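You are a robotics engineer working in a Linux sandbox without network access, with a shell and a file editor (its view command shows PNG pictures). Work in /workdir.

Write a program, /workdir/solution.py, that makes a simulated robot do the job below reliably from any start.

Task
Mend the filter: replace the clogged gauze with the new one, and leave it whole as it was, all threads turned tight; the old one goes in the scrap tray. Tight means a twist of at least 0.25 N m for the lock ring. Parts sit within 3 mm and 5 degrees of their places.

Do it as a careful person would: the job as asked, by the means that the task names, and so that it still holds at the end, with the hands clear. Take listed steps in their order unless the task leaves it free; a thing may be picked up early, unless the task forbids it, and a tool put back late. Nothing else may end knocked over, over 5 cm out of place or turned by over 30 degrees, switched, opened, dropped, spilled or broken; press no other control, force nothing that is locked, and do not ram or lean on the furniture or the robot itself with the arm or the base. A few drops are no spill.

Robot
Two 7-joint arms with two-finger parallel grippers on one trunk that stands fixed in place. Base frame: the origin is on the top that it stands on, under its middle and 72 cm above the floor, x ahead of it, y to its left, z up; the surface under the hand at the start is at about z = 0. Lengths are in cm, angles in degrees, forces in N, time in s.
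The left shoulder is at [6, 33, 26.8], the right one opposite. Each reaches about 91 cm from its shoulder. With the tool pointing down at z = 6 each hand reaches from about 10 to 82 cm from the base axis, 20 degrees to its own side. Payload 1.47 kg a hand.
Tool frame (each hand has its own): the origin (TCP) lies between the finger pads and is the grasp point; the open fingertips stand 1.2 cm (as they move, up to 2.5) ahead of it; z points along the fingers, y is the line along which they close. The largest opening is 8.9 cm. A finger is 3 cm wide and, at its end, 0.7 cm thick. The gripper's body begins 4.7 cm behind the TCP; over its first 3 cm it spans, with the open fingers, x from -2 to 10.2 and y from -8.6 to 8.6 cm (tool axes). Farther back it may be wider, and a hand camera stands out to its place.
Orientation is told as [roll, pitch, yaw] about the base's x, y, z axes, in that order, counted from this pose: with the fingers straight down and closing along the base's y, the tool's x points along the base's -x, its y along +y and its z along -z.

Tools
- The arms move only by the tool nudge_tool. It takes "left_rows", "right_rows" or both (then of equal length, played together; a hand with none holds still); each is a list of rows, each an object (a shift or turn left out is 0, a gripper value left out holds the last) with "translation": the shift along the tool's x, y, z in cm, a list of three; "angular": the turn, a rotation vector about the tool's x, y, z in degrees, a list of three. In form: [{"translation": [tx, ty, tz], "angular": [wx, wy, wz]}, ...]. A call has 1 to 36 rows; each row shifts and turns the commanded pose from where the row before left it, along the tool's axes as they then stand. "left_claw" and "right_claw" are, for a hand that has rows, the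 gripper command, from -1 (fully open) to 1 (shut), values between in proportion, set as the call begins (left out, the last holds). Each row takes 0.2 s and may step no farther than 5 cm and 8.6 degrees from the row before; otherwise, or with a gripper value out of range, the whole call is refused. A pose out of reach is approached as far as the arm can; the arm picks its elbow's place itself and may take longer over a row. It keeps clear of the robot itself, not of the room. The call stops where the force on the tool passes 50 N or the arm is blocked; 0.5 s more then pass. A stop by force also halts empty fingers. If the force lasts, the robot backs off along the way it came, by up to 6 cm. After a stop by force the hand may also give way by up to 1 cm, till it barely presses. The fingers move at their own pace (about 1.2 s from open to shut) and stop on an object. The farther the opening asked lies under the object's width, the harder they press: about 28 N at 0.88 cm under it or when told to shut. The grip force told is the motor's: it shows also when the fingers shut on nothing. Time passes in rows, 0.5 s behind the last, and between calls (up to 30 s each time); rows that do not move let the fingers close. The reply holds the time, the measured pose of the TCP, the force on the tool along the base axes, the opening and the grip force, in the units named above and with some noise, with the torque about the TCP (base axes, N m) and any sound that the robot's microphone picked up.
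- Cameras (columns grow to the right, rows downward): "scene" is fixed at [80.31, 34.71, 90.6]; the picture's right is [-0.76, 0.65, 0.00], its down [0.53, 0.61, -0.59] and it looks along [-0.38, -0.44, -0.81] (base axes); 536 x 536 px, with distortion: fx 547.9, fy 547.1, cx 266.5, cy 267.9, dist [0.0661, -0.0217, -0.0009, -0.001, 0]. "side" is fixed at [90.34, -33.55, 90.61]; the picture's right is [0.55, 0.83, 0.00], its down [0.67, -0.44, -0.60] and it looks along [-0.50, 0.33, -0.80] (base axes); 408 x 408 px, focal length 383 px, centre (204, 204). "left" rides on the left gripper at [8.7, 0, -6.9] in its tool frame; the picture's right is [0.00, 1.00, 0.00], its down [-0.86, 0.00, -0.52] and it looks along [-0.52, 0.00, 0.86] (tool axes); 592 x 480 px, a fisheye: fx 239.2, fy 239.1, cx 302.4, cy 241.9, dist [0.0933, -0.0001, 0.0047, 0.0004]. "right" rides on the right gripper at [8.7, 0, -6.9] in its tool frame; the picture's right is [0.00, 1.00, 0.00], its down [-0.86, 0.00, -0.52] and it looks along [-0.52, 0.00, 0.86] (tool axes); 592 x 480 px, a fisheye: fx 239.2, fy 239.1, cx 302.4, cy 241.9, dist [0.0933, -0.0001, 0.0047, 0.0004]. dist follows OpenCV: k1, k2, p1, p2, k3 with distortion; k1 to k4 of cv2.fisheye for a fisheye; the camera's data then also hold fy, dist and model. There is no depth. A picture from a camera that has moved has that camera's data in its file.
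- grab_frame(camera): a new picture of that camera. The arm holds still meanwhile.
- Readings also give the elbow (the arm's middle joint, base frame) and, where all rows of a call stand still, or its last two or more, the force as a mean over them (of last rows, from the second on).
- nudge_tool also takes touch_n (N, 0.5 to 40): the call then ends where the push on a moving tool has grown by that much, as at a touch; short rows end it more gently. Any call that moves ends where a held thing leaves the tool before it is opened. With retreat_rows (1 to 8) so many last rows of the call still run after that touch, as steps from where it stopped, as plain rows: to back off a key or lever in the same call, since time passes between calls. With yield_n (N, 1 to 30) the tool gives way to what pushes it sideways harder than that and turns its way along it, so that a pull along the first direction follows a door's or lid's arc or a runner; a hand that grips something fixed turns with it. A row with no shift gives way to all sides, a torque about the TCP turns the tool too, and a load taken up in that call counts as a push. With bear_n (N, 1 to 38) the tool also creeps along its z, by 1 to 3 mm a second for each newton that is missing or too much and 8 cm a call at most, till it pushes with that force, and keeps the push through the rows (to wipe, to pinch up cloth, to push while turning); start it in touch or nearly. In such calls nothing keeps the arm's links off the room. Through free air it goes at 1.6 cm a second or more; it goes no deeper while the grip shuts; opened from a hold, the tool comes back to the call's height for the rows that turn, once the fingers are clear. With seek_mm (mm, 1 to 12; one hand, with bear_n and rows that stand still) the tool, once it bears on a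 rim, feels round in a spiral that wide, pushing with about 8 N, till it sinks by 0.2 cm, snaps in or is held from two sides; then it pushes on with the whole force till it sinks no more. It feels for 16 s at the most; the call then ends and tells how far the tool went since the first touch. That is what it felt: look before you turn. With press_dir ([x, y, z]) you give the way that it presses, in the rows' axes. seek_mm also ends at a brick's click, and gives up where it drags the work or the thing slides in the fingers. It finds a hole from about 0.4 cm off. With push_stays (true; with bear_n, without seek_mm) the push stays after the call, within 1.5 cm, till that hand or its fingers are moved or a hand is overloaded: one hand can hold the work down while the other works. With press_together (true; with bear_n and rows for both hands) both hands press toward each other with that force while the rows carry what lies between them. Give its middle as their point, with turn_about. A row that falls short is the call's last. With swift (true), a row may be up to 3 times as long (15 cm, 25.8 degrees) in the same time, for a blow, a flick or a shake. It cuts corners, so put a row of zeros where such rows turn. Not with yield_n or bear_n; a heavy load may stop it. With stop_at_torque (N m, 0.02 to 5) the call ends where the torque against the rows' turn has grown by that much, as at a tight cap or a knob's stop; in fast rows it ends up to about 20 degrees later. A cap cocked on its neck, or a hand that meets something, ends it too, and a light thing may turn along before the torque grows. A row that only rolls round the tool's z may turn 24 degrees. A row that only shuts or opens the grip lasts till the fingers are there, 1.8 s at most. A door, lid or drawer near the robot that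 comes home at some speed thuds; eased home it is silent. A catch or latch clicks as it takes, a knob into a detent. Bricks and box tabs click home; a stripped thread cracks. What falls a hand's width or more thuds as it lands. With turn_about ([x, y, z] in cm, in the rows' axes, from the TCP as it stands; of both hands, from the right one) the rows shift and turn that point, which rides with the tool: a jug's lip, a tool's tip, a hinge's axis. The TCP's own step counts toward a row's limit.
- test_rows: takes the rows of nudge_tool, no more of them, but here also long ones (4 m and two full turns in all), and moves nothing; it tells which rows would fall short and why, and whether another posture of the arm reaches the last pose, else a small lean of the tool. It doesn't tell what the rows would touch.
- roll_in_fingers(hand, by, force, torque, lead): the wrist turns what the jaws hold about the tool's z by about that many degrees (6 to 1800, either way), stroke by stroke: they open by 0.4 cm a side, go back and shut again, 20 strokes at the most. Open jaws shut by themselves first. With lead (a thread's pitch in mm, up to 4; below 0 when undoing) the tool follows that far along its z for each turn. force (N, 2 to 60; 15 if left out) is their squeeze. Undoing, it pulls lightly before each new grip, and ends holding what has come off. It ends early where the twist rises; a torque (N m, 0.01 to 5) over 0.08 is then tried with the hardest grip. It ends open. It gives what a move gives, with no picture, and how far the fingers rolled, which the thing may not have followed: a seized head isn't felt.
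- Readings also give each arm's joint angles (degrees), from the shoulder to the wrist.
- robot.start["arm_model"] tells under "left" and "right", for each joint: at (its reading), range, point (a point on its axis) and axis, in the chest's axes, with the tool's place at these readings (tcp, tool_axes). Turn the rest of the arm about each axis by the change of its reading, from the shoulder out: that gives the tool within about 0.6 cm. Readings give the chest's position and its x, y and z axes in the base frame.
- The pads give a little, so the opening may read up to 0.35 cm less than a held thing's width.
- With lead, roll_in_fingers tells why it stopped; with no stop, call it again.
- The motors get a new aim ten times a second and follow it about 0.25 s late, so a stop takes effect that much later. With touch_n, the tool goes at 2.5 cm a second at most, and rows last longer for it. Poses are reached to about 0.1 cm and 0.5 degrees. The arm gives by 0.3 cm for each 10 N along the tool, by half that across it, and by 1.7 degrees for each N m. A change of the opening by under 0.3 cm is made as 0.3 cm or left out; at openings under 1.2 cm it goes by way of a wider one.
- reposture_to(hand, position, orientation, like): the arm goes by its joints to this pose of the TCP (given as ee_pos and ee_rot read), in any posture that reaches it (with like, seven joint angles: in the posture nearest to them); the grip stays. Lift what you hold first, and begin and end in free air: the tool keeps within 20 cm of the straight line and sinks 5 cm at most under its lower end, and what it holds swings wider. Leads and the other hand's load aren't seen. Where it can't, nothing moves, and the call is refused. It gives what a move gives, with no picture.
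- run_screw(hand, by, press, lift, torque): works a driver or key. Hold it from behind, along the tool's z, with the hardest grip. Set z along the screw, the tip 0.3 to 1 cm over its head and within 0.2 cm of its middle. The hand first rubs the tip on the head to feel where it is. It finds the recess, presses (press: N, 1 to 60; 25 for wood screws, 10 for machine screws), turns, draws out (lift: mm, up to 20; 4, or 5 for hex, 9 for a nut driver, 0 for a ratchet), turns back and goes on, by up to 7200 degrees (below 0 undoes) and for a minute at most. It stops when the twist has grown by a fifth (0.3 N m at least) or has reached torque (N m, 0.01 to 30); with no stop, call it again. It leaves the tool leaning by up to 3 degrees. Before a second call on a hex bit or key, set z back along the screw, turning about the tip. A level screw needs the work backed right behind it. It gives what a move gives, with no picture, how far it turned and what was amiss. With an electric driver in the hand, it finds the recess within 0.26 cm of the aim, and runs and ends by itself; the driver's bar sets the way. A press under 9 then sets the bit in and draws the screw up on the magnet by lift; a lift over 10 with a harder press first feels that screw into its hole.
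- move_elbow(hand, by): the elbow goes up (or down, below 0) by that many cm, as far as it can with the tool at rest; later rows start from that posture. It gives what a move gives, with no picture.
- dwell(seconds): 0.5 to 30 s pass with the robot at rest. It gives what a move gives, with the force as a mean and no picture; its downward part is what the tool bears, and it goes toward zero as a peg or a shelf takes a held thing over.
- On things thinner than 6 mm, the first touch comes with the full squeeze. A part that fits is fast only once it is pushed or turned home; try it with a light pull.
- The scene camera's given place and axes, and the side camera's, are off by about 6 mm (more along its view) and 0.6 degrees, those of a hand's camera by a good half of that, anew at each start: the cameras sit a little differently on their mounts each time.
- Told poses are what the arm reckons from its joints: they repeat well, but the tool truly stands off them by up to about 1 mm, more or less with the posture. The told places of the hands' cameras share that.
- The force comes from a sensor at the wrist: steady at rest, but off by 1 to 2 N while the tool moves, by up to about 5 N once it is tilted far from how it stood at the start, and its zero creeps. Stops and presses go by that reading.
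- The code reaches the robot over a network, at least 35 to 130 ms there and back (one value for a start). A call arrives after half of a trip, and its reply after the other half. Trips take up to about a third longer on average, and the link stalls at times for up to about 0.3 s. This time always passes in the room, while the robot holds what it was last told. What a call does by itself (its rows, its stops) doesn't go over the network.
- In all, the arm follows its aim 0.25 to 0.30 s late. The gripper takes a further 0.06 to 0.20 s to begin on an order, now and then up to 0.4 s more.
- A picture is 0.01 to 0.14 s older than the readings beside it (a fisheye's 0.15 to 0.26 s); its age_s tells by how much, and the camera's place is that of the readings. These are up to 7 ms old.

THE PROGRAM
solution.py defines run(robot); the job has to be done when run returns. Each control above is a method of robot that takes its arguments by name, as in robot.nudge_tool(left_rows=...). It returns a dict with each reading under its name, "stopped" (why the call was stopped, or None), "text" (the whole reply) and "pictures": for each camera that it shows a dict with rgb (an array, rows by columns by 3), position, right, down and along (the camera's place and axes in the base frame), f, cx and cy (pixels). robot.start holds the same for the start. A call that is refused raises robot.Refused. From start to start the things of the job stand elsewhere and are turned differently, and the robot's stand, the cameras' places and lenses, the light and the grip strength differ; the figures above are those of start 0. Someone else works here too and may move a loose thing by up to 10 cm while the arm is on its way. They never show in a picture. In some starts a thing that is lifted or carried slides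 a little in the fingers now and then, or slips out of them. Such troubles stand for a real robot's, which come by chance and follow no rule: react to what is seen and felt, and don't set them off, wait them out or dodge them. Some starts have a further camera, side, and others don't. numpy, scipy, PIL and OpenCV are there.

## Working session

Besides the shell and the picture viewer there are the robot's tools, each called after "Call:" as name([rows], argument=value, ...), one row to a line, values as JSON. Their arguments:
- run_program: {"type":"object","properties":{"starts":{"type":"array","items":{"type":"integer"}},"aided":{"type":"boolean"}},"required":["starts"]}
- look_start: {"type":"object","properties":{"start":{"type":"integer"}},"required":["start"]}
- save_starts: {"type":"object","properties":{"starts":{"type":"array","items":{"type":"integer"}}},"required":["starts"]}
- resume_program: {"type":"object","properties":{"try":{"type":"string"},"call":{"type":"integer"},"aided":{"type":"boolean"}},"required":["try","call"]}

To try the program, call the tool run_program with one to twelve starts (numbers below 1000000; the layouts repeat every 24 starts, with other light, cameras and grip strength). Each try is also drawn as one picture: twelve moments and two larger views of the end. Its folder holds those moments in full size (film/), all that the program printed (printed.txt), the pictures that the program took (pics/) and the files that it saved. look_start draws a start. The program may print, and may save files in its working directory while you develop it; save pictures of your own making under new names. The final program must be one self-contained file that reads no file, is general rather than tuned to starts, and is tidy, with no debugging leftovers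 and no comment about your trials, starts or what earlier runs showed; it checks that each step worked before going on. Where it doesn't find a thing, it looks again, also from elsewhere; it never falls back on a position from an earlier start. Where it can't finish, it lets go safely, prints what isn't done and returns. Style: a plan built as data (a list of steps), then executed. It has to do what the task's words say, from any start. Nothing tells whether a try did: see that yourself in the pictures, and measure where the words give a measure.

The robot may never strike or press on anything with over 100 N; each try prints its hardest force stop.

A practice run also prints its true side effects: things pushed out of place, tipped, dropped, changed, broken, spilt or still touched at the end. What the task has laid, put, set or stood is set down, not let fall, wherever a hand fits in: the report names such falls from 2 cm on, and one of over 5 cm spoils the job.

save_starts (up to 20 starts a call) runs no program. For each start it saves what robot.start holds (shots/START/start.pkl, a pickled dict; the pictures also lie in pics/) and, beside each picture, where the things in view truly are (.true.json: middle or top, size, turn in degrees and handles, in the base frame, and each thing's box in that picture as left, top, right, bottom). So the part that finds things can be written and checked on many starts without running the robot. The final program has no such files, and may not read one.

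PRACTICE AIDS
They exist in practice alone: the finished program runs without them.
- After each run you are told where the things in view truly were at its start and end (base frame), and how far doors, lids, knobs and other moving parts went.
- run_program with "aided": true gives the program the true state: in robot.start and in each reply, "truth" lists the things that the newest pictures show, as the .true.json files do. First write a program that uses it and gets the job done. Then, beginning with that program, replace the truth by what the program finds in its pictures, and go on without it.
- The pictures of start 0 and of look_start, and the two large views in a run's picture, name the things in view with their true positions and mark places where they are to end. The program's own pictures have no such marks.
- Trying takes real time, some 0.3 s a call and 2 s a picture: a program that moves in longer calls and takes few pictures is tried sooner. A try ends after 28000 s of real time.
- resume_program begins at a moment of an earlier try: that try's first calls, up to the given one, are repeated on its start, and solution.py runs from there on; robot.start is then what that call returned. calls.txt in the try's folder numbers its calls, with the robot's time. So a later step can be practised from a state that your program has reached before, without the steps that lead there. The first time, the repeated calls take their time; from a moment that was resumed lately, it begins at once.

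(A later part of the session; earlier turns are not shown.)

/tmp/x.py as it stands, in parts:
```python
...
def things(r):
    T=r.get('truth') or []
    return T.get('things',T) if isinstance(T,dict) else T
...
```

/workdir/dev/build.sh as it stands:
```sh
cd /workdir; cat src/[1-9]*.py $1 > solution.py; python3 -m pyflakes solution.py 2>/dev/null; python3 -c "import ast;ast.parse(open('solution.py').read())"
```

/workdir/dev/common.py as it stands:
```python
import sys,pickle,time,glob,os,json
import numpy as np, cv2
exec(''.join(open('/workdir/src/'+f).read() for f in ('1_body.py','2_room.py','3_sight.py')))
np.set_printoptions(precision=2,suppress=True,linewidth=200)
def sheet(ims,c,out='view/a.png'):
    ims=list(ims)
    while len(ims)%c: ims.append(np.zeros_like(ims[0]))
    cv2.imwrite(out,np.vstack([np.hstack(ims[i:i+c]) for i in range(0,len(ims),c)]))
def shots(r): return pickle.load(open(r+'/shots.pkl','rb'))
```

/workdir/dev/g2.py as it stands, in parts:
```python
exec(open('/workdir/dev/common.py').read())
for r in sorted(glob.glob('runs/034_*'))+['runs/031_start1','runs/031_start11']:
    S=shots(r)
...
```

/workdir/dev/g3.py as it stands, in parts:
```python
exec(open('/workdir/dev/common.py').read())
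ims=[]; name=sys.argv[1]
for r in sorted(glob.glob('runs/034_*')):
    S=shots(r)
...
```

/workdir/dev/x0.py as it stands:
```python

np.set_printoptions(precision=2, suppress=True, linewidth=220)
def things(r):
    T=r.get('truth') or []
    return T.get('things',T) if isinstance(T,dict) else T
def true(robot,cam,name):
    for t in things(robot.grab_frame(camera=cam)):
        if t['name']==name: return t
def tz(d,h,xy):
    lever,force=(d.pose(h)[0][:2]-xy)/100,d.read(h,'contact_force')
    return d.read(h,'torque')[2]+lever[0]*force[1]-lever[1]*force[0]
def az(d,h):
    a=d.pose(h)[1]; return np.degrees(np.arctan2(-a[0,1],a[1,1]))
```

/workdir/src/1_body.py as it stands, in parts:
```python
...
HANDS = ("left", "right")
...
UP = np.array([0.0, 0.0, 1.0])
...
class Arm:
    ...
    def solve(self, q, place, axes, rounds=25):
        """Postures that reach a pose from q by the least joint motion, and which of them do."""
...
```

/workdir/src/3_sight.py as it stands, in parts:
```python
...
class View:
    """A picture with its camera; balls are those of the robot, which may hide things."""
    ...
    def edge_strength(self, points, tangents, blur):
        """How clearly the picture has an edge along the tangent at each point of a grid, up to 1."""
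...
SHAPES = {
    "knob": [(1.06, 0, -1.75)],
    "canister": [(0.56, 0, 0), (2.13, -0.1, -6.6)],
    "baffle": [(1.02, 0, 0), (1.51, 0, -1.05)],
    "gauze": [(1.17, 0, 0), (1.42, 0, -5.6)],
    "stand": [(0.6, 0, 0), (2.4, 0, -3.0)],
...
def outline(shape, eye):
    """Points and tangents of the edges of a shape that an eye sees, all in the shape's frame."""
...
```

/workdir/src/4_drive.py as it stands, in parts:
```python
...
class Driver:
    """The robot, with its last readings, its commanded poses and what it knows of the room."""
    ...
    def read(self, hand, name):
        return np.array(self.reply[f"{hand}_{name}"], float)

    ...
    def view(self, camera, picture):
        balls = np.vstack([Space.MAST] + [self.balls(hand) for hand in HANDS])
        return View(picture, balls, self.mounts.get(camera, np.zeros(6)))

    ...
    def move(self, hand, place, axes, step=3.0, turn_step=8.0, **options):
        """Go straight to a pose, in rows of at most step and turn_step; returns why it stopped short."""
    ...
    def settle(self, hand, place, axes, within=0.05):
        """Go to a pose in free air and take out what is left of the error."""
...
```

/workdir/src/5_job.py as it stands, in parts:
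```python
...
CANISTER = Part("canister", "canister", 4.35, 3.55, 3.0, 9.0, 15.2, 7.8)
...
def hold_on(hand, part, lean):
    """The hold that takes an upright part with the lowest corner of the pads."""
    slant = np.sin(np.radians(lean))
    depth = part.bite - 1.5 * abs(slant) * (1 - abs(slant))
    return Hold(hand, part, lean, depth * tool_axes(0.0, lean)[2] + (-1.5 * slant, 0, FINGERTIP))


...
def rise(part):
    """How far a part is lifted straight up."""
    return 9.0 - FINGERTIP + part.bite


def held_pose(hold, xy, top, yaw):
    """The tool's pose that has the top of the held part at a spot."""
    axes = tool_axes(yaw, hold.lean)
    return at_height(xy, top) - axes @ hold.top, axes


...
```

View /workdir/view/a.png

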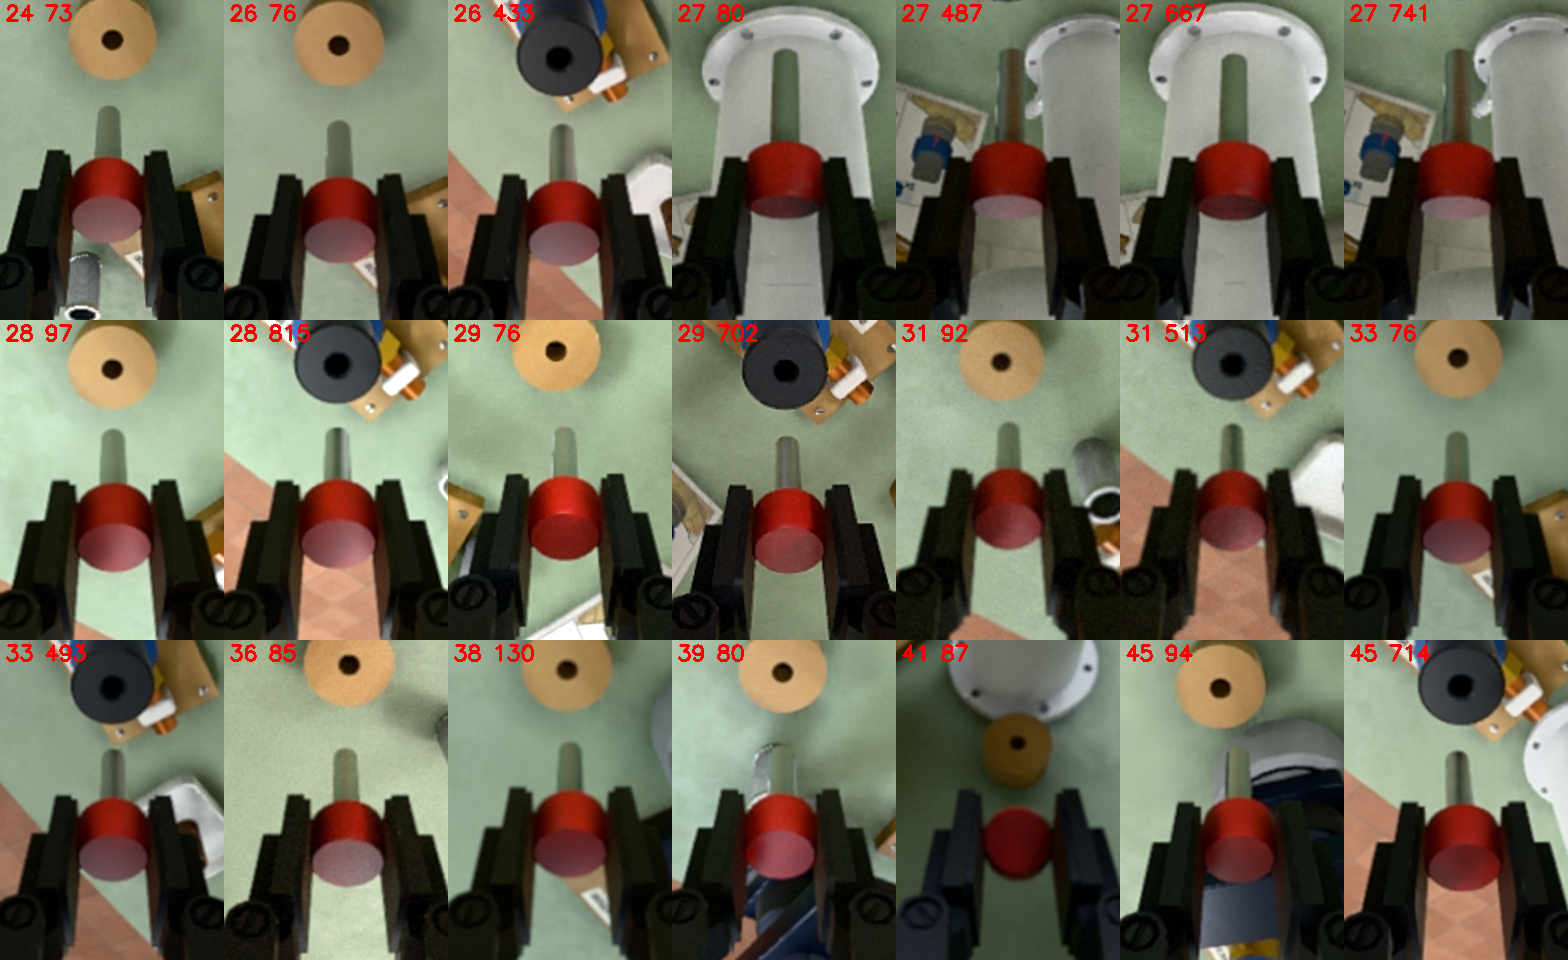

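```bash
cd /workdir; grep -n -A50 "STEP fit the canister" runs/034_start36/log.txt | cut -c1-200 | awk '/short/{printf "%s:%s ", $1, $NF; next}{print}'; grep -h "inhand canister" runs/034_start36/log.txt; cat > dev/g4.py <<'E'
exec(open('/workdir/dev/common.py').read())
def view_of(s):
    p=dict(s['pic']); p['rgb']=cv2.imdecode(p.pop('jpg'),1)
    return View(p,s['balls'],np.zeros(6) if s['mount'] is None else s['mount'])
def fit(view,shape,top,reach):
    for span,step,blur in ((reach,0.12,1.6),(0.2,0.04,1.0)):
        xs=np.arange(-0.1,0.11,0.05)
        g=np.array(np.meshgrid(xs,xs,np.arange(-span,min(span,0.4)+1e-6,step))).reshape(3,-1).T if step<0.1 else np.outer(np.arange(-span,0.4,step),UP)
        tops=top+g
        points,tangents=outline(shape,view.eye-top)
        scores=view.edge_strength(tops[:,None]+points,tangents,blur).mean(1)
        top=tops[scores.argmax()]
    return top,scores.max()
def fit1(view,shape,top):
    tops=top+np.outer(np.arange(-2,0.4,0.04),UP)
    points,tangents=outline(shape,view.eye-top)
    scores=view.edge_strength(tops[:,None]+points,tangents,1.3).mean(1)
    return tops[scores.argmax()],scores.max()
rows={}
for r in sorted(glob.glob('runs/034_*'))+['runs/031_start1','runs/031_start11']:
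    for s in shots(r):
        if s.get('hold'):
            v=view_of(s); hand,part,lean,top=s['hold']; p,R=s['pose']
            nom=p+R@top
            a,sa=fit(v,SHAPES[part[1]],nom,2.0); b,sb=fit1(v,SHAPES[part[1]],nom)
            true=-(R@s['off'])[2]
            rows.setdefault(part[0],[]).append((true,nom[2]-a[2],sa,nom[2]-b[2],sb,lean))
            if abs(nom[2]-b[2]-true)>0.2 or abs(true)>0.3: print(r[-7:],s['n'],part[0],np.array(rows[part[0]][-1]))
for k,v in rows.items():
    v=np.array(v); print(k,len(v),'3d err',(v[:,1]-v[:,0]).mean().round(2),(v[:,1]-v[:,0]).std().round(2),'1d err',(v[:,3]-v[:,0]).mean().round(2),(v[:,3]-v[:,0]).std().round(2),'score',v[:,4].min().round(2),v[:,4].mean().round(2))
E
python3 dev/g4.py
```

```text
101:#370 t571 STEP fit the canister and ring
102-#370 t571 hold right canister 0.0
103-   took right option -60.0 slack 2.6 [ 93.   1.   1. 127.  -1.  52. -25.] strain 3
104-#375 t580 measure canister canister expected [ 0.12 15.98] 7.8 true [ 0.  16.   7.8  0. ] error [0.14 0.  ] found [ 0.14 16.  ] score 0.47
105-#386 inhand canister lean 0.0 off [-0.03 -0.07 -0.05] tilt 0 width 4.23
106-   took right option -135.0 slack 1.3 [ 83.   5.  -1. 108.   0.  66.  37.] strain 1
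107-#391 inhand canister lean 0.0 off [ 0.01 -0.01 -0.01] tilt 0 width 4.23
108-#391 t610 measure filter baffle expected [15.99 19.87] 13.9 true [15.9 20.  13.9  0. ] error [ 0.23 -0.13] found [16.13 19.87] score 0.44
109-#396:0.58 110-#402:0.84 111-#414:0.88 112-#418:0.46 113-#430:0.74 114-#442:0.74 115-#454:0.81 116-#466:0.78 117-#478:0.73 118-#490:0.68 119-#496:0.69 120-#508:0.74 121-#520:0.75 122-#532:0.77 123-#544:0.81 124-#556:0.89 125-#568:0.87 126-#580:0.91 127-#592:0.91 128-#604:0.9 129-#616:0.85 130-#624:0.83 131-#636:0.81 132-#648:0.85 133-#660:0.89 134-#672:0.94 135-#684:0.97 136-#696:0.92 137-#708:0.95 138-#720:1.02 139-#732:1.01 140-   #737 posture off [ 97.   1.  -2. 126.   0.  53. -25.] [-18.  -0.  18.   0.  -0.  -0.   0.]
141-   took right option -60.0 slack 3.0 [ 78.   1.  16. 127.  -0.  52. -25.] strain 33
142-#739 inhand canister lean 0.0 off [-0.13 -0.08  0.97] tilt 1 width 4.23
143-#739 t987 measure canister None expected [ 0. 16.] 0.0 true None error None found [ 0. 16.] score 0.00
144-#745:0.97 145-#755:0.95 146-#767:0.97 147-#771:1.0 148-#777:0.98 149-#787:0.97 150-#791:0.98 151-#797:0.96 --
175:#965 t1244 STEP fit the canister and ring
#194 inhand canister lean 0.0 off [-0.06  0.02  0.08] tilt 1 width 4.23
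#199 inhand canister lean 0.0 off [-0.04  0.    0.01] tilt 1 width 4.23
#386 inhand canister lean 0.0 off [-0.03 -0.07 -0.05] tilt 0 width 4.23
#391 inhand canister lean 0.0 off [ 0.01 -0.01 -0.01] tilt 0 width 4.23
#739 inhand canister lean 0.0 off [-0.13 -0.08  0.97] tilt 1 width 4.23
start26 72 magnet rod [ 0.01 -0.16  0.32 -0.2   0.29  0.  ]
start26 167 canister [ 0.04 -0.28  0.32 -0.28  0.3   0.  ]
start26 200 flow baffle [ 0.   -0.16  0.29 -0.28  0.27  0.  ]
start26 229 clogged gauze [-0.02 -0.32  0.39 -0.24  0.35  0.  ]
start26 232 clogged gauze [ 0.05 -0.28  0.4  -0.2   0.35  0.  ]
start26 270 new gauze [-0.04 -0.24  0.42 -0.24  0.38  0.  ]
start28 283 flow baffle [-0.04 -0.28  0.27 -0.24  0.22  0.  ]
start28 373 new gauze [ 0.   -0.32  0.44 -0.24  0.42  0.  ]
start28 480 canister [ 0.08 -0.12  0.32 -0.2   0.32  0.  ]
start29 312 clogged gauze [-0.07 -0.12  0.39 -0.28  0.34 20.  ]
start29 349 new gauze [ 0.02  0.4   0.31  0.6   0.27 20.  ]
start29 352 new gauze [ 0.    0.44  0.3   0.56  0.26 20.  ]
start31 88 magnet rod [0.05 0.48 0.34 0.36 0.3  0.  ]
start31 92 magnet rod [-0.01  0.48  0.35  0.32  0.32  0.  ]
start31 194 canister [-0.07  0.64  0.32  0.52  0.34  0.  ]
start31 200 canister [-0.04  0.72  0.33  0.6   0.34  0.  ]
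start31 228 flow baffle [-0.08  0.4   0.3   0.28  0.3   0.  ]
start31 232 flow baffle [-0.02  0.32  0.26  0.24  0.25  0.  ]
start31 266 clogged gauze [ -0.01   0.4    0.38   0.36   0.37 -25.  ]
start31 270 clogged gauze [ -0.02   0.32   0.41   0.32   0.41 -25.  ]
start31 311 new gauze [0.03 0.44 0.5  0.36 0.47 0.  ]
start31 314 new gauze [0.27 0.68 0.45 0.6  0.43 0.  ]
start31 382 flow baffle [-0.08  0.44  0.3   0.28  0.29  0.  ]
start31 386 flow baffle [0.01 0.44 0.29 0.32 0.28 0.  ]
start31 411 canister [0.04 0.64 0.35 0.6  0.36 0.  ]
start31 417 canister [0.05 0.68 0.34 0.72 0.34 0.  ]
start31 509 magnet rod [-0.04  0.44  0.39  0.28  0.32  0.  ]
start31 513 magnet rod [0.02 0.4  0.31 0.28 0.28 0.  ]
start33 207 canister [-0.09  0.24  0.34  0.2   0.32  0.  ]
start33 211 canister [-0.01  0.12  0.34  0.2   0.35  0.  ]
start33 281 clogged gauze [-0.07  0.12  0.39  0.16  0.35  0.  ]
start33 378 canister [0.02 0.16 0.36 0.24 0.39 0.  ]
start36 85 magnet rod [-0.09 -0.24  0.43 -0.36  0.37  0.  ]
start36 194 canister [ 0.08 -0.16  0.31 -0.2   0.27  0.  ]
start36 199 canister [ 0.01 -0.28  0.3  -0.28  0.32  0.  ]
start36 233 flow baffle [-0.02 -0.12  0.19 -0.24  0.13  0.  ]
start36 236 flow baffle [ 0.01 -0.24  0.25 -0.2   0.21  0.  ]
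start36 272 clogged gauze [-0.01  0.24  0.34  0.24  0.35 20.  ]
start36 312 new gauze [ 0.03 -0.16  0.4  -0.2   0.29  0.  ]
start36 355 flow baffle [ 0.01 -0.28  0.21 -0.24  0.2   0.  ]
start36 358 flow baffle [-0.01 -0.16  0.21 -0.24  0.21  0.  ]
start36 386 canister [-0.05 -0.44  0.3  -0.32  0.31  0.  ]
start36 739 canister [0.97 0.64 0.33 0.64 0.32 0.  ]
start38 125 magnet rod [ 0.02 -0.2   0.37 -0.32  0.33  0.  ]
start38 130 magnet rod [ 0.05 -0.16  0.4  -0.24  0.35  0.  ]
start38 283 canister [-0.01 -0.28  0.31 -0.24  0.29  0.  ]
start38 287 canister [-0.01 -0.32  0.33 -0.32  0.3   0.  ]
start38 315 flow baffle [-0.01 -0.4   0.4  -0.32  0.34  0.  ]
start38 318 flow baffle [-0.07 -0.36  0.31 -0.36  0.27  0.  ]
start39 221 canister [0.03 0.4  0.33 0.24 0.35 0.  ]
start39 225 canister [-0.03  0.2   0.34  0.2   0.36  0.  ]
start39 255 flow baffle [0.02 0.2  0.3  0.32 0.3  0.  ]
start39 258 flow baffle [0.03 0.4  0.27 0.28 0.27 0.  ]
start39 303 clogged gauze [ 0.    1.08  0.26  1.28  0.26 20.  ]
start41 83 magnet rod [ 0.01 -0.12  0.48 -0.32  0.41 55.  ]
start41 288 canister [0.04 0.48 0.35 0.36 0.35 0.  ]
start41 293 canister [-0.06  0.44  0.32  0.36  0.32  0.  ]
start41 321 flow baffle [0.05 0.4  0.4  0.28 0.39 0.  ]
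start41 325 flow baffle [-0.04  0.4   0.31  0.28  0.27  0.  ]
start45 89 magnet rod [0.45 0.48 0.37 0.52 0.23 0.  ]
start45 94 magnet rod [0.51 0.52 0.33 0.44 0.23 0.  ]
start45 416 flow baffle [-0.01  0.32  0.33  0.28  0.32  0.  ]
start45 452 clogged gauze [-0.02 -0.16  0.37 -0.24  0.27 20.  ]
start45 573 canister [-0.12  0.16  0.37  0.12  0.28  0.  ]
start45 578 canister [-0.09  0.16  0.36  0.16  0.35  0.  ]
_start1 77 magnet rod [-0.04 -0.4   0.4  -0.36  0.32  0.  ]
_start1 81 magnet rod [-0.09 -0.44  0.33 -0.36  0.26  0.  ]
_start1 295 clogged gauze [ 0.01 -0.48  0.38 -0.36  0.28 20.  ]
_start1 333 new gauze [-0.04  0.96  0.32  1.    0.31 45.  ]
magnet rod 49 3d err 0.04 0.18 1d err -0.03 0.16 score 0.16 0.32
canister 49 3d err 0.09 0.27 1d err 0.07 0.25 score 0.23 0.32
flow baffle 48 3d err 0.1 0.21 1d err 0.05 0.18 score 0.13 0.28
clogged gauze 23 3d err 0.02 0.31 1d err 0.07 0.32 score 0.23 0.34
new gauze 20 3d err 0.06 0.32 1d err 0.11 0.31 score 0.26 0.36
```

```bash
cd /workdir; for n in canister "flow baffle" "new gauze" "clogged gauze"; do echo "== $n"; for r in runs/034* runs/031*; do echo -n "${r: -7}: "; grep "put $n" $r/log.txt | head -8 | awk '/\[0. 0.\]/{printf "| "}{printf "%s ", $NF}'; echo; done; done | paste -sd' ' | sed 's/==/\n==/g'; ls runs/034_start36/pics | head -50 | paste -sd' '; sed -n 392,420p runs/034_start36/calls.txt | paste -sd' '
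```

```text
== canister start24: | 0.04  start26: | 0.04 | 0.09  start27: | 0.0 | 0.41 0.62 0.08  start28: | -0.03 | 2.46 2.45 2.45 2.44 2.45 2.45 2.42  start29: | 0.04 | 0.11  start31: | -0.02 | 0.07  start33: | -0.03 | 0.42 0.21  start36: | 0.07 | 0.58 0.84 0.88 0.46 0.74 0.74 0.81  start38: | -0.04  start39: | 0.02  start41: | 0.01  start45: | 0.03 | -0.05  _start1: | 0.02 | 0.03  start11: | -0.05 | 0.01  
== flow baffle start24: | 0.07  start26: | 0.02 | 0.55 0.03  start27: | -0.03 | 0.02  start28: | -0.01 | 0.69 0.7 0.72 0.72 0.0  start29: | -0.02 | 0.03  start31: | -0.02 | -0.04  start33: | -0.03 | 0.01  start36: | 0.02 | -0.05  start38: | -0.02  start39: | 0.0  start41: | 0.49 0.33  start45: | 0.04 | 0.06  _start1: | -0.05 | 0.06  start11: | 0.04 | 0.0  
== new gauze start24:  start26: | -0.01  start27: | -0.05  start28: | -0.02  start29: | 1.18 1.2 1.2 1.17 1.17 1.18 1.16 1.17  start31: | 1.17 1.2 1.24 1.23 1.23 0.25  start33: | 0.01  start36: | 1.12 1.12 0.22  start38:  start39:  start41:  start45: | -0.05  _start1: | -0.01  start11: | 0.98 1.09 0.98 0.99 0.01  
== clogged gauze start24:  start26: | 0.01  start27: | 0.04  start28: | 0.03  start29: | -0.03  start31: | 0.02  start33: | -0.02  start36: | -0.02  start38:  start39: | -0.01  start41:  start45: | -0.02  _start1: | 0.03  start11: | -0.02 
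000_left.json 000_left.png 000_right.json 000_right.png 000_scene.json 000_scene.png 000_side.json 000_side.png 005_left.json 005_left.png 011_right.json 011_right.png 014_left.json 014_left.png 020_right.json 020_right.png 034_left.json 034_left.png 038_left.json 038_left.png 042_left.json 042_left.png 046_left.json 046_left.png 049_left.json 049_left.png 064_right.json 064_right.png 069_right.json 069_right.png 074_right.json 074_right.png 077_right.json 077_right.png 083_right.json 083_right.png 088_right.json 088_right.png 102_right.json 102_right.png 106_right.json 106_right.png 120_right.json 120_right.png 127_right.json 127_right.png 151_right.json 151_right.png 216_right.json 216_right.png
392 611.3 s nudge_tool 393 612.2 s nudge_tool 394 613.4 s dwell 395 621.2 s nudge_tool 396 625.2 s nudge_tool 397 626.6 s nudge_tool 398 627.4 s nudge_tool 399 628.5 s dwell 400 629.4 s nudge_tool 401 630.5 s dwell 402 631.7 s nudge_tool 403 633.1 s nudge_tool 404 634.0 s nudge_tool 405 635.1 s dwell 406 635.9 s nudge_tool 407 637.0 s dwell 408 637.8 s nudge_tool 409 638.9 s dwell 410 639.8 s nudge_tool 411 640.9 s dwell 412 641.7 s nudge_tool 413 642.8 s dwell 414 644.0 s nudge_tool 415 645.6 s nudge_tool 416 646.5 s nudge_tool 417 647.6 s dwell 418 649.4 s nudge_tool 419 650.9 s nudge_tool 420 651.8 s nudge_tool
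```

```bash
cd /workdir; grep -A30 "STEP fit the canister" runs/034_start28/log.txt | cut -c1-200 | awk '/short/{printf "%s%s%s:%s ", $5,$6,$7, $NF; next}{print}' | head; for s in 29 31 36; do grep -A24 "STEP fit the new gauze" runs/034_start$s/log.txt | sed '/STEP fit the flow/,$d' | cut -c1-200 | awk '/short/{printf "%s%s%s:%s ", $6,$7,$8, $NF; next}{print}'; done;  grep -A24 "STEP fit the new gauze" runs/031_start11/log.txt | sed '/STEP fit the flow/,$d' | cut -c1-200 | awk '/short/{printf "%s%s%s:%s ", $6,$7,$8, $NF; next}{print}'; grep -A14 "STEP set the flow baffle" runs/034_start41/log.txt | cut -c1-170
```

```text
#457 t648 STEP fit the canister and ring
#457 t648 hold right canister 0.0
   took right option -150.0 slack 2.6 [ 79.   2.  14. 125.  -1.  53.  63.] strain 28
#462 t654 measure canister canister expected [ 8.24 15.16] 7.8 true [ 8.  15.1  7.8  0. ] error [0.2  0.06] found [ 8.2  15.16] score 0.47
#475 inhand canister lean 0.0 off [-0.13 -0.01  0.02] tilt 1 width 4.28
   took right option 15.0 slack 2.3 [  76.   31.   -6.   72.    3.   77. -125.] strain 14
#480 inhand canister lean 0.0 off [-0.07  0.03  0.08] tilt 0 width 4.28
#480 t683 measure filter baffle expected [21.25 24.98] 13.9 true [21.  25.  13.9  0. ] error [0.19 0.04] found [21.19 25.04] score 0.39
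[0.0.]short:2.46 [0.130.]:2.45 [0.070.11]short:2.45 [-0.060.11]short:2.44 [-0.130.]:2.45 [-0.07-0.11]short:2.45 [0.07-0.11]:2.42 [0.260.]:2.45 [0.210.15]short:2.47 [0.080.25]short:2.45 [-0.080.25]short:2.45 [-0.210.15]short:2.45 [-0.260.]:2.43 [-0.21-0.15]short:0.68 [-0.08-0.25]short:0.78 [0.08-0.25]:0.8 [0.21-0.15]:0.86 [0.40.]:0.74 [0.360.17]short:0.74 [0.250.31]short:0.98 [0.090.39]short:0.96 [-0.090.39]short:0.89 [-0.250.31]short:0.8 #326 t498 STEP fit the new gauze
#326 t498 hold right new gauze 20.0
   took right option 30.0 slack 0.5 [  61.  -11.   -8.  141.    7.   68. -160.] strain 17
#334 t513 measure new gauze gauze expected [ 17. -10.] 5.8 true [ 16.5 -10.2   5.8   0. ] error [ 0.08 -0.06] found [ 16.58 -10.26] score 0.54
#349 inhand new gauze lean 20.0 off [0.04 0.01 0.04] tilt 0 width 2.88
   took right option 45.0 slack 4.1 [  72.  -32.   -6.  146.    4.   84. -159.] strain 11
#352 inhand new gauze lean 20.0 off [ 0.   -0.06  0.  ] tilt 0 width 2.88
#352 t538 measure filter cup expected [  9.07 -15.07] 8.2 true [  9.  -15.    8.2   0. ] error [ 0.33 -0.29] found [  9.33 -15.29] score 0.31
[0.0.]short:1.18 [0.130.]:1.2 [0.070.11]short:1.2 [-0.060.11]short:1.17 [-0.130.]:1.17 [-0.07-0.11]short:1.18 [0.07-0.11]:1.16 [0.260.]:1.17 [0.210.15]short:1.15 [0.080.25]short:1.17 [-0.080.25]short:1.06 [-0.210.15]short:0.98 [-0.260.]:1.16 [-0.21-0.15]short:1.17 [-0.08-0.25]short:1.15 [0.08-0.25]:1.15 [0.21-0.15]:1.14 #288 t441 STEP fit the new gauze
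#288 t441 hold left new gauze 0.0
   took left option 15.0 slack 0.8 [ 88. -12. -12. 143.  -4.  48. -86.] strain 27
#294 t450 measure new gauze gauze expected [13. -4.] 5.8 true [13.3 -3.6  5.8  0. ] error [0.14 0.14] found [13.44 -3.46] score 0.47
#311 inhand new gauze lean 0.0 off [ 0.16 -0.04  0.03] tilt 0 width 2.88
   took left option 45.0 slack 2.9 [ 64. -49.  -2. 157.  -2.  71. -72.] strain 5
#314 inhand new gauze lean 0.0 off [ 0.16 -0.    0.27] tilt 1 width 2.85
#314 t476 measure filter cup expected [15.89 10.32] 8.2 true [16.  10.   8.2  0. ] error [0.03 0.14] found [16.03 10.14] score 0.51
[0.0.]short:1.17 [0.130.]:1.2 [0.070.11]short:1.24 [-0.060.11]short:1.23 [-0.130.]:1.23 [-0.07-0.11]short:0.25    took left option 45.0 slack 3.1 [ 62. -48.  -0. 157.  -0.  71. -73.] strain 1
#366 t533 measure filter gauze expected [16.03 10.14] 12.8 true [16.   9.9 12.8  0. ] error [0.11 0.2 ] found [16.11 10.1 ] score 0.43
#290 t460 STEP fit the new gauze
#290 t460 hold right new gauze 0.0
   took right option -150.0 slack 3.1 [ 62. -28.   2. 158.   1.  51.  33.] strain 5
#299 t476 measure new gauze gauze expected [21. -5.] 5.8 true [21.  -4.9  5.8  0. ] error [ 0.1  -0.18] found [21.1  -5.08] score 0.42
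#312 inhand new gauze lean 0.0 off [-0.02 -0.05  0.03] tilt 1 width 2.87
   took right option 135.0 slack 2.1 [ 93.  16. -14.  98.   4.  66. 123.] strain 30
#316 inhand new gauze lean 0.0 off [ 0.01 -0.03 -0.06] tilt 0 width 2.87
#316 t502 measure filter cup expected [16.03 19.93] 8.2 true [16.  20.   8.2  0. ] error [ 0.01 -0.17] found [16.01 19.83] score 0.40
[0.0.]short:1.12 [0.130.]:1.12 [0.070.11]short:0.22    took right option 135.0 slack 2.1 [ 80.  16.   2.  99.  -1.  66. 126.] strain 3
#340 t532 measure filter gauze expected [16.01 19.83] 12.8 true [16.  20.  12.8  0. ] error [ 0.01 -0.13] found [16.01 19.87] score 0.47
#282 t450 STEP fit the new gauze
#282 t450 hold right new gauze 0.0
   took right option 60.0 slack 3.1 [ -6. -22.   2. 153.   1.  49. 115.] strain 4
#289 t464 measure new gauze gauze expected [ 37.5 -37.5] 5.8 true [ 37.  -37.7   5.8   0. ] error [0.16 0.02] found [ 37.16 -37.68] score 0.40
#308 inhand new gauze lean 0.0 off [ 0.04 -0.02 -0.04] tilt 0 width 2.88
   took right option -150.0 slack 7.1 [ 39.  -8.   0. 127.  -0.  61.  10.] strain 0
#312 inhand new gauze lean 0.0 off [ 0.05 -0.03 -0.  ] tilt 0 width 2.88
#312 t494 measure filter cup expected [40.96 -5.1 ] 8.2 true [41.  -5.   8.2  0. ] error [ 0.02 -0.08] found [41.02 -5.08] score 0.40
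[0.0.]short:0.98 [0.130.]:1.09 [0.070.11]short:0.98 [-0.060.11]short:0.99 [-0.130.]:0.01    took right option -150.0 slack 7.2 [ 37.  -8.   2. 127.   0.  60.   9.] strain 4
#364 t552 measure filter gauze expected [41.02 -5.08] 12.8 true [40.9 -5.  12.8  0. ] error [ 0.1  -0.04] found [41.   -5.04] score 0.48
#305 t511 STEP set the flow baffle aside
#305 t511 hold right flow baffle 0.0
   took right option -150.0 slack 3.0 [ 75.  -0.  14. 117.   0.  63.  59.] strain 28
#309 t516 measure filter baffle expected [ 8.81 15.04] 13.9 true [ 9.  15.  13.9  0. ] error [-0.17  0.04] found [ 8.83 15.04] score 0.47
#321 inhand flow baffle lean 0.0 off [0.1  0.08 0.05] tilt 0 width 3.12
   took right option 30.0 slack 2.5 [  76.   21.   24.  112.  -11.   49. -104.] strain 57
#325 inhand flow baffle lean 0.0 off [ 0.14 -0.08 -0.04] tilt 0 width 3.12
#325 t543 measure flow baffle None expected [-4. 18.] 0.0 true None error None found [-4. 18.] score 0.00
#337 t555 put flow baffle [0. 0.] short 0.49
#343 t562 put flow baffle [0.13 0.  ] short 0.33
   took right option 30.0 slack 2.5 [  78.   21.   22.  113.  -10.   48. -104.] strain 52
#349 t568 measure flow baffle baffle expected [-4. 18.] 1.8 true [-3.9 17.9  6.9  0. ] error None found None score 0.16
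#353 t570 STEP set the flow baffle aside
#353 t570 hold left flow baffle 55.0
#360 t585 STEP set the flow baffle aside
#360 t585 hold left flow baffle 55.0
#361 t587 STEP set the flow baffle aside
#361 t587 hold left flow baffle 55.0
```

```bash
cd /workdir; sed -n '/STEP fit the canister/,/STEP run the lock ring on/p' runs/034_start28/log.txt | cut -c1-200 | awk '/short/{printf "%s%s%s:%s ", $5,$6,$7, $NF; next}{print}' | tail -22; cat runs/034_start28/printed.txt; python3 - <<'E'
import json
for f in ['shots/0/pics/000_scene.true.json']:
    d=json.load(open(f)); print(d.keys() if isinstance(d,dict) else '')
E
```

```text
#457 t648 STEP fit the canister and ring
#457 t648 hold right canister 0.0
   took right option -150.0 slack 2.6 [ 79.   2.  14. 125.  -1.  53.  63.] strain 28
#462 t654 measure canister canister expected [ 8.24 15.16] 7.8 true [ 8.  15.1  7.8  0. ] error [0.2  0.06] found [ 8.2  15.16] score 0.47
#475 inhand canister lean 0.0 off [-0.13 -0.01  0.02] tilt 1 width 4.28
   took right option 15.0 slack 2.3 [  76.   31.   -6.   72.    3.   77. -125.] strain 14
#480 inhand canister lean 0.0 off [-0.07  0.03  0.08] tilt 0 width 4.28
#480 t683 measure filter baffle expected [21.25 24.98] 13.9 true [21.  25.  13.9  0. ] error [0.19 0.04] found [21.19 25.04] score 0.39
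[0.0.]short:2.46 [0.130.]:2.45 [0.070.11]short:2.45 [-0.060.11]short:2.44 [-0.130.]:2.45 [-0.07-0.11]short:2.45 [0.07-0.11]:2.42 [0.260.]:2.45 [0.210.15]short:2.47 [0.080.25]short:2.45 [-0.080.25]short:2.45 [-0.210.15]short:2.45 [-0.260.]:2.43 [-0.21-0.15]short:0.68 [-0.08-0.25]short:0.78 [0.08-0.25]:0.8 [0.21-0.15]:0.86 [0.40.]:0.74 [0.360.17]short:0.74 [0.250.31]short:0.98 [0.090.39]short:0.96 [-0.090.39]short:0.89 [-0.250.31]short:0.8 [-0.360.17]short:0.82 [-0.40.]:0.63 [-0.36-0.17]short:0.36    took right option 15.0 slack 2.2 [  71.   31.    1.   72.   -0.   77. -123.] strain 2
#653 t880 measure filter canister expected [21.19 25.04] 15.2 true [21.  24.9 15.2  0. ] error [0.23 0.14] found [21.23 25.04] score 0.48
#653 t880 STEP run the lock ring on
The filter is mended.
calls 837 t 1168 cpu 31
dict_keys(['time_s', 'things'])
```

```bash
cd /workdir; cat > dev/x5.py <<'E'

def run(robot):
    d=Driver(robot); h='right'
    def st(tag):
        T={t['name']:t for t in things(robot.grab_frame(camera=h))}
        print('   ',tag,[(n[-8:],T[n]['centre'],T[n]['yaw'],T[n]['tilt']) for n in ('filter canister','lock ring','flow baffle','gauze') if n in T],'F',d.read(h,'contact_force'),'T',d.read(h,'torque'),flush=True)
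        return T
    hold=hold_on(h,CANISTER,0.0); yaw=15.0; xy=np.array([21.19,25.04])
    pose=lambda lift,off=0.0,t=0.0: held_pose(hold,xy+off,15.2+lift,yaw+t)
    short=lambda: round(d.pose(h)[0][2]-pose(0)[0][2],2)
    st('start')
    d.move(h,*pose(rise(CANISTER))); d.settle(h,*pose(8.2)); st('clear')
    d.move(h,*pose(4),step=0.15,touch_n=2); st('at %s'%short())
    d.move(h,*pose(3),step=0.15,touch_n=2); st('at %s'%short())
    d.move(h,*pose(-0.5),step=0.15,touch_n=2); st('blocked %s'%short())
    for t in (5,11,-11):
        s=short()
        if s<0.2: break
        d.move(h,*pose(s+0.5),step=0.15); d.settle(h,*pose(s+0.5,0.0,t)); st('up')
        d.move(h,*pose(-0.5,0.0,t),step=0.15,touch_n=2); st('twist %s blocked %s'%(t,short()))
    d.move(h,*pose(8.2),step=0.3,touch_n=6); st('out')
    for off in ((0,0),(0.2,0),(-0.2,0),(0,0.2),(0,-0.2),(0.4,0),(-0.4,0),(0,0.4),(0,-0.4)):
        off=np.array(off,float)
        d.settle(h,*pose(8.2,off)); d.move(h,*pose(-0.5,off),step=0.15,touch_n=2); st('off %s blocked %s'%(off,short()))
        s=d.move(h,*pose(8.2,off),step=0.3,touch_n=6); print(s)
E
cat dev/x0.py dev/x5.py > /tmp/x.py; sh dev/build.sh /tmp/x.py
```

```text
(no output)
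```

Call:
resume_program(try="runs/034_start28", call=479, aided=true)

```text
start 28: the program ran to its end; ended at 874 s after 118 calls; force stops 0; side effects: none; picture: runs/039_start28/film.png
truly, at the start (base frame, cm): gauze middle [34.3, 9.5, 2.9], turned -62.0 degrees; filter canister middle [21.0, 25.0, 11.3], turned 90.0 degrees; magnet rod middle [21.0, 25.0, 13.9], turned 90.0 degrees; lock ring middle [21.0, 25.0, 7.3], turned 90.0 degrees; scrap top [21.6, 52.0, 0.4], turned 83.0 degrees; scrap tray middle [21.6, 52.0, 1.3], turned 83.0 degrees; magnet stand middle [17.0, 1.0, 1.5], turned 90.0 degrees
truly, at the end (base frame, cm): gauze middle [21.0, 24.9, 9.9], turned -124.0 degrees; filter canister middle [21.0, 25.0, 11.3], turned 22.0 degrees; magnet rod middle [17.0, 0.9, 3.6], turned 90.0 degrees; lock ring middle [21.0, 25.0, 7.9], turned 73.0 degrees; clogged gauze middle [20.1, 52.0, 3.3], turned -41.0 degrees; scrap top [21.6, 52.0, 0.4], turned 83.0 degrees; magnet stand middle [17.0, 1.0, 1.5], turned 90.0 degrees; scrap tray middle [21.6, 52.0, 1.3], turned 83.0 degrees; leaflet middle [-12.6, 45.1, 13.3], turned 83.0 degrees
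.0, 0), ('ock ring', [21.3, 25.1, 10.2], 87.0, 0), ('gauze', [21.0, 25.0, 9.9], -103.0, 1)] F [-0.1  0.5  0.2] T [-0.08 -0.01  0.01]
    up [('canister', [21.2, 25.0, 14.7], 16.0, 1), ('ock ring', [21.2, 25.0, 10.7], 65.0, 1), ('gauze', [21.0, 24.9, 9.9], -124.0, 0)] F [ 0.2  0.4 -1.2] T [-0.05  0.02  0.01]
    twist -11 blocked 0.43 [('canister', [21.1, 25.0, 11.7], 16.0, 1), ('ock ring', [21.0, 25.0, 7.9], 69.0, 0), ('gauze', [21.0, 25.0, 9.9], -124.0, 0)] F [-0.4  0.3 -1. ] T [-0.07  0.06  0.02]
    out [('canister', [21.2, 25.0, 11.8], 16.0, 2), ('ock ring', [21.0, 25.0, 7.9], 71.0, 0), ('gauze', [21.0, 25.0, 9.9], -124.0, 0)] F [-0.3  0.9 -2.2] T [-0.04 -0.05 -0.01]
    off [0. 0.] blocked 3.44 [('canister', [21.0, 25.0, 11.3], 21.0, 0), ('ock ring', [21.0, 25.0, 7.9], 73.0, 0), ('gauze', [21.0, 24.9, 9.9], -124.0, 0)] F [0.1 0.7 0.4] T [-0.09  0.    0.01]
None
    off [0.2 0. ] blocked 3.46 [('canister', [21.0, 25.0, 11.3], 22.0, 0), ('ock ring', [21.0, 25.0, 7.9], 73.0, 0), ('gauze', [21.0, 24.9, 9.9], -124.0, 0)] F [-0.2  0.4  0.4] T [-0.05  0.01  0.02]
None
    off [-0.2  0. ] blocked 3.5 [('canister', [21.0, 25.0, 11.3], 22.0, 0), ('ock ring', [21.0, 25.0, 7.9], 73.0, 0), ('gauze', [21.0, 24.9, 9.9], -124.0, 0)] F [0.1 0.4 0. ] T [-0.1   0.01  0.01]
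None
    off [0.  0.2] blocked 3.59 [('canister', [21.0, 25.0, 11.3], 22.0, 0), ('ock ring', [21.0, 25.0, 7.9], 73.0, 0), ('gauze', [21.0, 24.9, 9.9], -124.0, 0)] F [0.1 0.  0.2] T [-0.05  0.02  0.01]
None
    off [ 0.  -0.2] blocked 3.61 [('canister', [21.0, 25.0, 11.3], 22.0, 0), ('ock ring', [21.0, 25.0, 7.9], 73.0, 0), ('gauze', [21.0, 24.9, 9.9], -124.0, 0)] F [0.2 0.2 0.1] T [-0.05  0.04  0.02]
None
    off [0.4 0. ] blocked 3.59 [('canister', [21.0, 25.0, 11.3], 22.0, 0), ('ock ring', [21.0, 25.0, 7.9], 73.0, 0), ('gauze', [21.0, 24.9, 9.9], -124.0, 0)] F [0.  1.  0.1] T [-0.11  0.    0.01]
None
    off [-0.4  0. ] blocked 3.57 [('canister', [21.0, 25.0, 11.3], 22.0, 0), ('ock ring', [21.0, 25.0, 7.9], 73.0, 0), ('gauze', [21.0, 24.9, 9.9], -124.0, 0)] F [0.2 0.  0.2] T [-0.07  0.02  0.01]
None
    off [0.  0.4] blocked 3.59 [('canister', [21.0, 25.0, 11.3], 22.0, 0), ('ock ring', [21.0, 25.0, 7.9], 73.0, 0), ('gauze', [21.0, 24.9, 9.9], -124.0, 0)] F [ 0.5 -0.1  0.3] T [-0.07  0.07  0.01]
None
    off [ 0.  -0.4] blocked 3.59 [('canister', [21.0, 25.0, 11.3], 22.0, 0), ('ock ring', [21.0, 25.0, 7.9], 73.0, 0), ('gauze', [21.0, 24.9, 9.9], -124.0, 0)] F [0.3 0.2 0.4] T [-0.04  0.05  0.02]
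None
```

```bash
cd /workdir; cat $(ls -d runs/* | tail -1)/printed.txt | cut -c1-290
```

```text
    start [('canister', [21.2, 25.0, 19.5], 27.0, 0), ('ock ring', [21.2, 25.0, 15.5], 76.0, 0), ('gauze', [21.0, 25.0, 9.9], -111.0, 0)] F [ 0.1  0.5 -1.1] T [-0.07  0.    0.01]
    clear [('canister', [21.3, 25.0, 19.5], 27.0, 0), ('ock ring', [21.2, 25.0, 15.6], 76.0, 0), ('gauze', [21.0, 25.0, 9.9], -111.0, 0)] F [ 0.   0.6 -1.2] T [-0.08  0.    0.01]
    at 3.9 [('canister', [21.3, 25.1, 15.2], 27.0, 0), ('ock ring', [21.2, 25.1, 11.3], 76.0, 0), ('gauze', [21.0, 25.0, 9.9], -111.0, 0)] F [ 0.   0.5 -0.9] T [-0.06 -0.01  0.02]
    at 2.89 [('canister', [21.3, 25.1, 14.2], 27.0, 0), ('ock ring', [21.2, 25.1, 10.3], 76.0, 0), ('gauze', [21.0, 25.0, 9.9], -111.0, 1)] F [ 0.   0.4 -1.1] T [-0.07 -0.01  0.02]
    blocked 2.37 [('canister', [21.3, 25.1, 13.7], 27.0, 0), ('ock ring', [21.2, 25.1, 9.7], 76.0, 0), ('gauze', [21.0, 25.1, 9.9], -111.0, 1)] F [0.  0.5 0.3] T [-0.1  -0.02  0.01]
    up [('canister', [21.2, 25.0, 14.2], 32.0, 0), ('ock ring', [21.2, 25.0, 10.3], 81.0, 0), ('gauze', [21.0, 25.0, 9.9], -111.0, 0)] F [ 0.1  0.4 -1.2] T [-0.05  0.01  0.02]
    twist 5 blocked 2.34 [('canister', [21.2, 25.1, 13.7], 32.0, 0), ('ock ring', [21.2, 25.0, 9.7], 81.0, 0), ('gauze', [21.0, 25.0, 9.9], -109.0, 0)] F [-0.2  0.5  0.7] T [-0.1  -0.04  0.01]
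    up [('canister', [21.3, 25.1, 14.2], 38.0, 0), ('ock ring', [21.2, 25.0, 10.2], 87.0, 0), ('gauze', [21.1, 25.0, 10.4], -103.0, 0)] F [ 0.   0.6 -1.4] T [-0.09  0.01  0.03]
    twist 11 blocked 2.83 [('canister', [21.3, 25.2, 14.2], 38.0, 0), ('ock ring', [21.3, 25.1, 10.2], 87.0, 0), ('gauze', [21.0, 25.0, 9.9], -103.0, 1)] F [-0.1  0.5  0.2] T [-0.08 -0.01  0.01]
    up [('canister', [21.2, 25.0, 14.7], 16.0, 1), ('ock ring', [21.2, 25.0, 10.7], 65.0, 1), ('gauze', [21.0, 24.9, 9.9], -124.0, 0)] F [ 0.2  0.4 -1.2] T [-0.05  0.02  0.01]
    twist -11 blocked 0.43 [('canister', [21.1, 25.0, 11.7], 16.0, 1), ('ock ring', [21.0, 25.0, 7.9], 69.0, 0), ('gauze', [21.0, 25.0, 9.9], -124.0, 0)] F [-0.4  0.3 -1. ] T [-0.07  0.06  0.02]
    out [('canister', [21.2, 25.0, 11.8], 16.0, 2), ('ock ring', [21.0, 25.0, 7.9], 71.0, 0), ('gauze', [21.0, 25.0, 9.9], -124.0, 0)] F [-0.3  0.9 -2.2] T [-0.04 -0.05 -0.01]
    off [0. 0.] blocked 3.44 [('canister', [21.0, 25.0, 11.3], 21.0, 0), ('ock ring', [21.0, 25.0, 7.9], 73.0, 0), ('gauze', [21.0, 24.9, 9.9], -124.0, 0)] F [0.1 0.7 0.4] T [-0.09  0.    0.01]
None
    off [0.2 0. ] blocked 3.46 [('canister', [21.0, 25.0, 11.3], 22.0, 0), ('ock ring', [21.0, 25.0, 7.9], 73.0, 0), ('gauze', [21.0, 24.9, 9.9], -124.0, 0)] F [-0.2  0.4  0.4] T [-0.05  0.01  0.02]
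None
    off [-0.2  0. ] blocked 3.5 [('canister', [21.0, 25.0, 11.3], 22.0, 0), ('ock ring', [21.0, 25.0, 7.9], 73.0, 0), ('gauze', [21.0, 24.9, 9.9], -124.0, 0)] F [0.1 0.4 0. ] T [-0.1   0.01  0.01]
None
    off [0.  0.2] blocked 3.59 [('canister', [21.0, 25.0, 11.3], 22.0, 0), ('ock ring', [21.0, 25.0, 7.9], 73.0, 0), ('gauze', [21.0, 24.9, 9.9], -124.0, 0)] F [0.1 0.  0.2] T [-0.05  0.02  0.01]
None
    off [ 0.  -0.2] blocked 3.61 [('canister', [21.0, 25.0, 11.3], 22.0, 0), ('ock ring', [21.0, 25.0, 7.9], 73.0, 0), ('gauze', [21.0, 24.9, 9.9], -124.0, 0)] F [0.2 0.2 0.1] T [-0.05  0.04  0.02]
None
    off [0.4 0. ] blocked 3.59 [('canister', [21.0, 25.0, 11.3], 22.0, 0), ('ock ring', [21.0, 25.0, 7.9], 73.0, 0), ('gauze', [21.0, 24.9, 9.9], -124.0, 0)] F [0.  1.  0.1] T [-0.11  0.    0.01]
None
    off [-0.4  0. ] blocked 3.57 [('canister', [21.0, 25.0, 11.3], 22.0, 0), ('ock ring', [21.0, 25.0, 7.9], 73.0, 0), ('gauze', [21.0, 24.9, 9.9], -124.0, 0)] F [0.2 0.  0.2] T [-0.07  0.02  0.01]
None
    off [0.  0.4] blocked 3.59 [('canister', [21.0, 25.0, 11.3], 22.0, 0), ('ock ring', [21.0, 25.0, 7.9], 73.0, 0), ('gauze', [21.0, 24.9, 9.9], -124.0, 0)] F [ 0.5 -0.1  0.3] T [-0.07  0.07  0.01]
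None
    off [ 0.  -0.4] blocked 3.59 [('canister', [21.0, 25.0, 11.3], 22.0, 0), ('ock ring', [21.0, 25.0, 7.9], 73.0, 0), ('gauze', [21.0, 24.9, 9.9], -124.0, 0)] F [0.3 0.2 0.4] T [-0.04  0.05  0.02]
None
```

```bash
cd /workdir; cat > dev/g5.py <<'E'
exec(open('/workdir/dev/common.py').read())
X=[];Y=[]
for r in sorted(glob.glob('runs/034_*'))+['runs/031_start1','runs/031_start11']:
    S=shots(r)
    for h in HANDS:
        M=[s for s in S if s['kind']=='measure' and s['camera']==h and s['found'] is not None and s['true'] is not None and s['shape'] and np.abs(s['found']-s['true'][:2]).max()<0.5]
        if len(M)<5: continue
        E=np.array([s['found']-s['true'][:2] for s in M]); m=E.mean(0)
        # tool-frame part
        A=np.vstack([np.c_[np.eye(2),s['pose'][1][:2,:2]] for s in M]); c=np.linalg.solve(A.T@A+0.1*np.eye(4),A.T@E.ravel())
        H=[s for s in S if s.get('hold') and s['camera']==h and s['hold'][2]==0 and s['tilt']<2]
        if not H: continue
        y=np.array([s['pose'][1][:2,1] for s in H]); o=np.array([s['off'][1] for s in H])
        e=np.linalg.solve(y.T@y+0.3*np.eye(2),y.T@o)
        X+=list(y@-m); Y+=list(o)
        print(r[-7:],h,len(M),'mean error',m,'world',c[:2],'tool',c[2:],'rest %.2f'%(E.ravel()-A@c).std(),'hand off',e,len(H))
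X=np.array(X);Y=np.array(Y); print('slope',X@Y/(X@X),X.std(),Y.std())
E
python3 dev/g5.py
```

```text
start24 right 9 mean error [ 0.11 -0.04] world [ 0.13 -0.03] tool [ 0.04 -0.  ] rest 0.04 hand off [-0.07 -0.07] 6
start26 right 25 mean error [-0.14  0.03] world [-0.14  0.03] tool [0.03 0.01] rest 0.05 hand off [ 0.   -0.08] 16
start27 left 18 mean error [ 0.05 -0.03] world [ 0.05 -0.03] tool [-0.02  0.01] rest 0.04 hand off [-0.04 -0.02] 12
start28 right 32 mean error [0.21 0.04] world [0.22 0.05] tool [-0.02  0.02] rest 0.04 hand off [-0.05 -0.  ] 14
start29 left 16 mean error [-0.02  0.07] world [-0.02  0.06] tool [-0.02  0.02] rest 0.04 hand off [-0.03 -0.02] 10
start29 right 9 mean error [ 0.09 -0.11] world [ 0.09 -0.08] tool [ 0.01 -0.04] rest 0.08 hand off [-0.04  0.03] 2
start31 left 25 mean error [0.06 0.1 ] world [0.04 0.06] tool [-0.12  0.  ] rest 0.07 hand off [-0.02 -0.04] 14
start33 right 25 mean error [0.03 0.14] world [0.04 0.12] tool [-0.04  0.03] rest 0.04 hand off [-0.04 -0.05] 16
start36 right 17 mean error [ 0.09 -0.11] world [ 0.09 -0.09] tool [0.01 0.06] rest 0.04 hand off [-0.02  0.01] 13
start38 right 9 mean error [ 0.18 -0.  ] world [0.17 0.01] tool [0.05 0.04] rest 0.04 hand off [-0.   -0.04] 6
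start39 left 5 mean error [0.01 0.1 ] world [-0.01  0.06] tool [-0.05  0.01] rest 0.03 hand off [ 0.01 -0.07] 4
start39 right 6 mean error [0.03 0.13] world [0.03 0.13] tool [ 0.01 -0.03] rest 0.04 hand off [ 0.02 -0.01] 2
start45 left 7 mean error [0.12 0.02] world [0.1  0.03] tool [-0.03  0.01] rest 0.04 hand off [-0.05 -0.04] 2
start45 right 18 mean error [-0.13  0.01] world [-0.12 -0.01] tool [-0.06 -0.  ] rest 0.04 hand off [0.02 0.04] 10
_start1 left 21 mean error [0.07 0.  ] world [ 0.06 -0.  ] tool [-0.03  0.  ] rest 0.05 hand off [-0.02  0.05] 10
_start1 right 6 mean error [-0.15 -0.02] world [-0.12 -0.01] tool [ 0.05 -0.03] rest 0.06 hand off [0.   0.01] 2
start11 right 23 mean error [ 0.17 -0.02] world [ 0.17 -0.02] tool [-0.03  0.  ] rest 0.05 hand off [-0.01  0.02] 13
slope 0.21364364913535552 0.08532926705060022 0.049082708743018226
```

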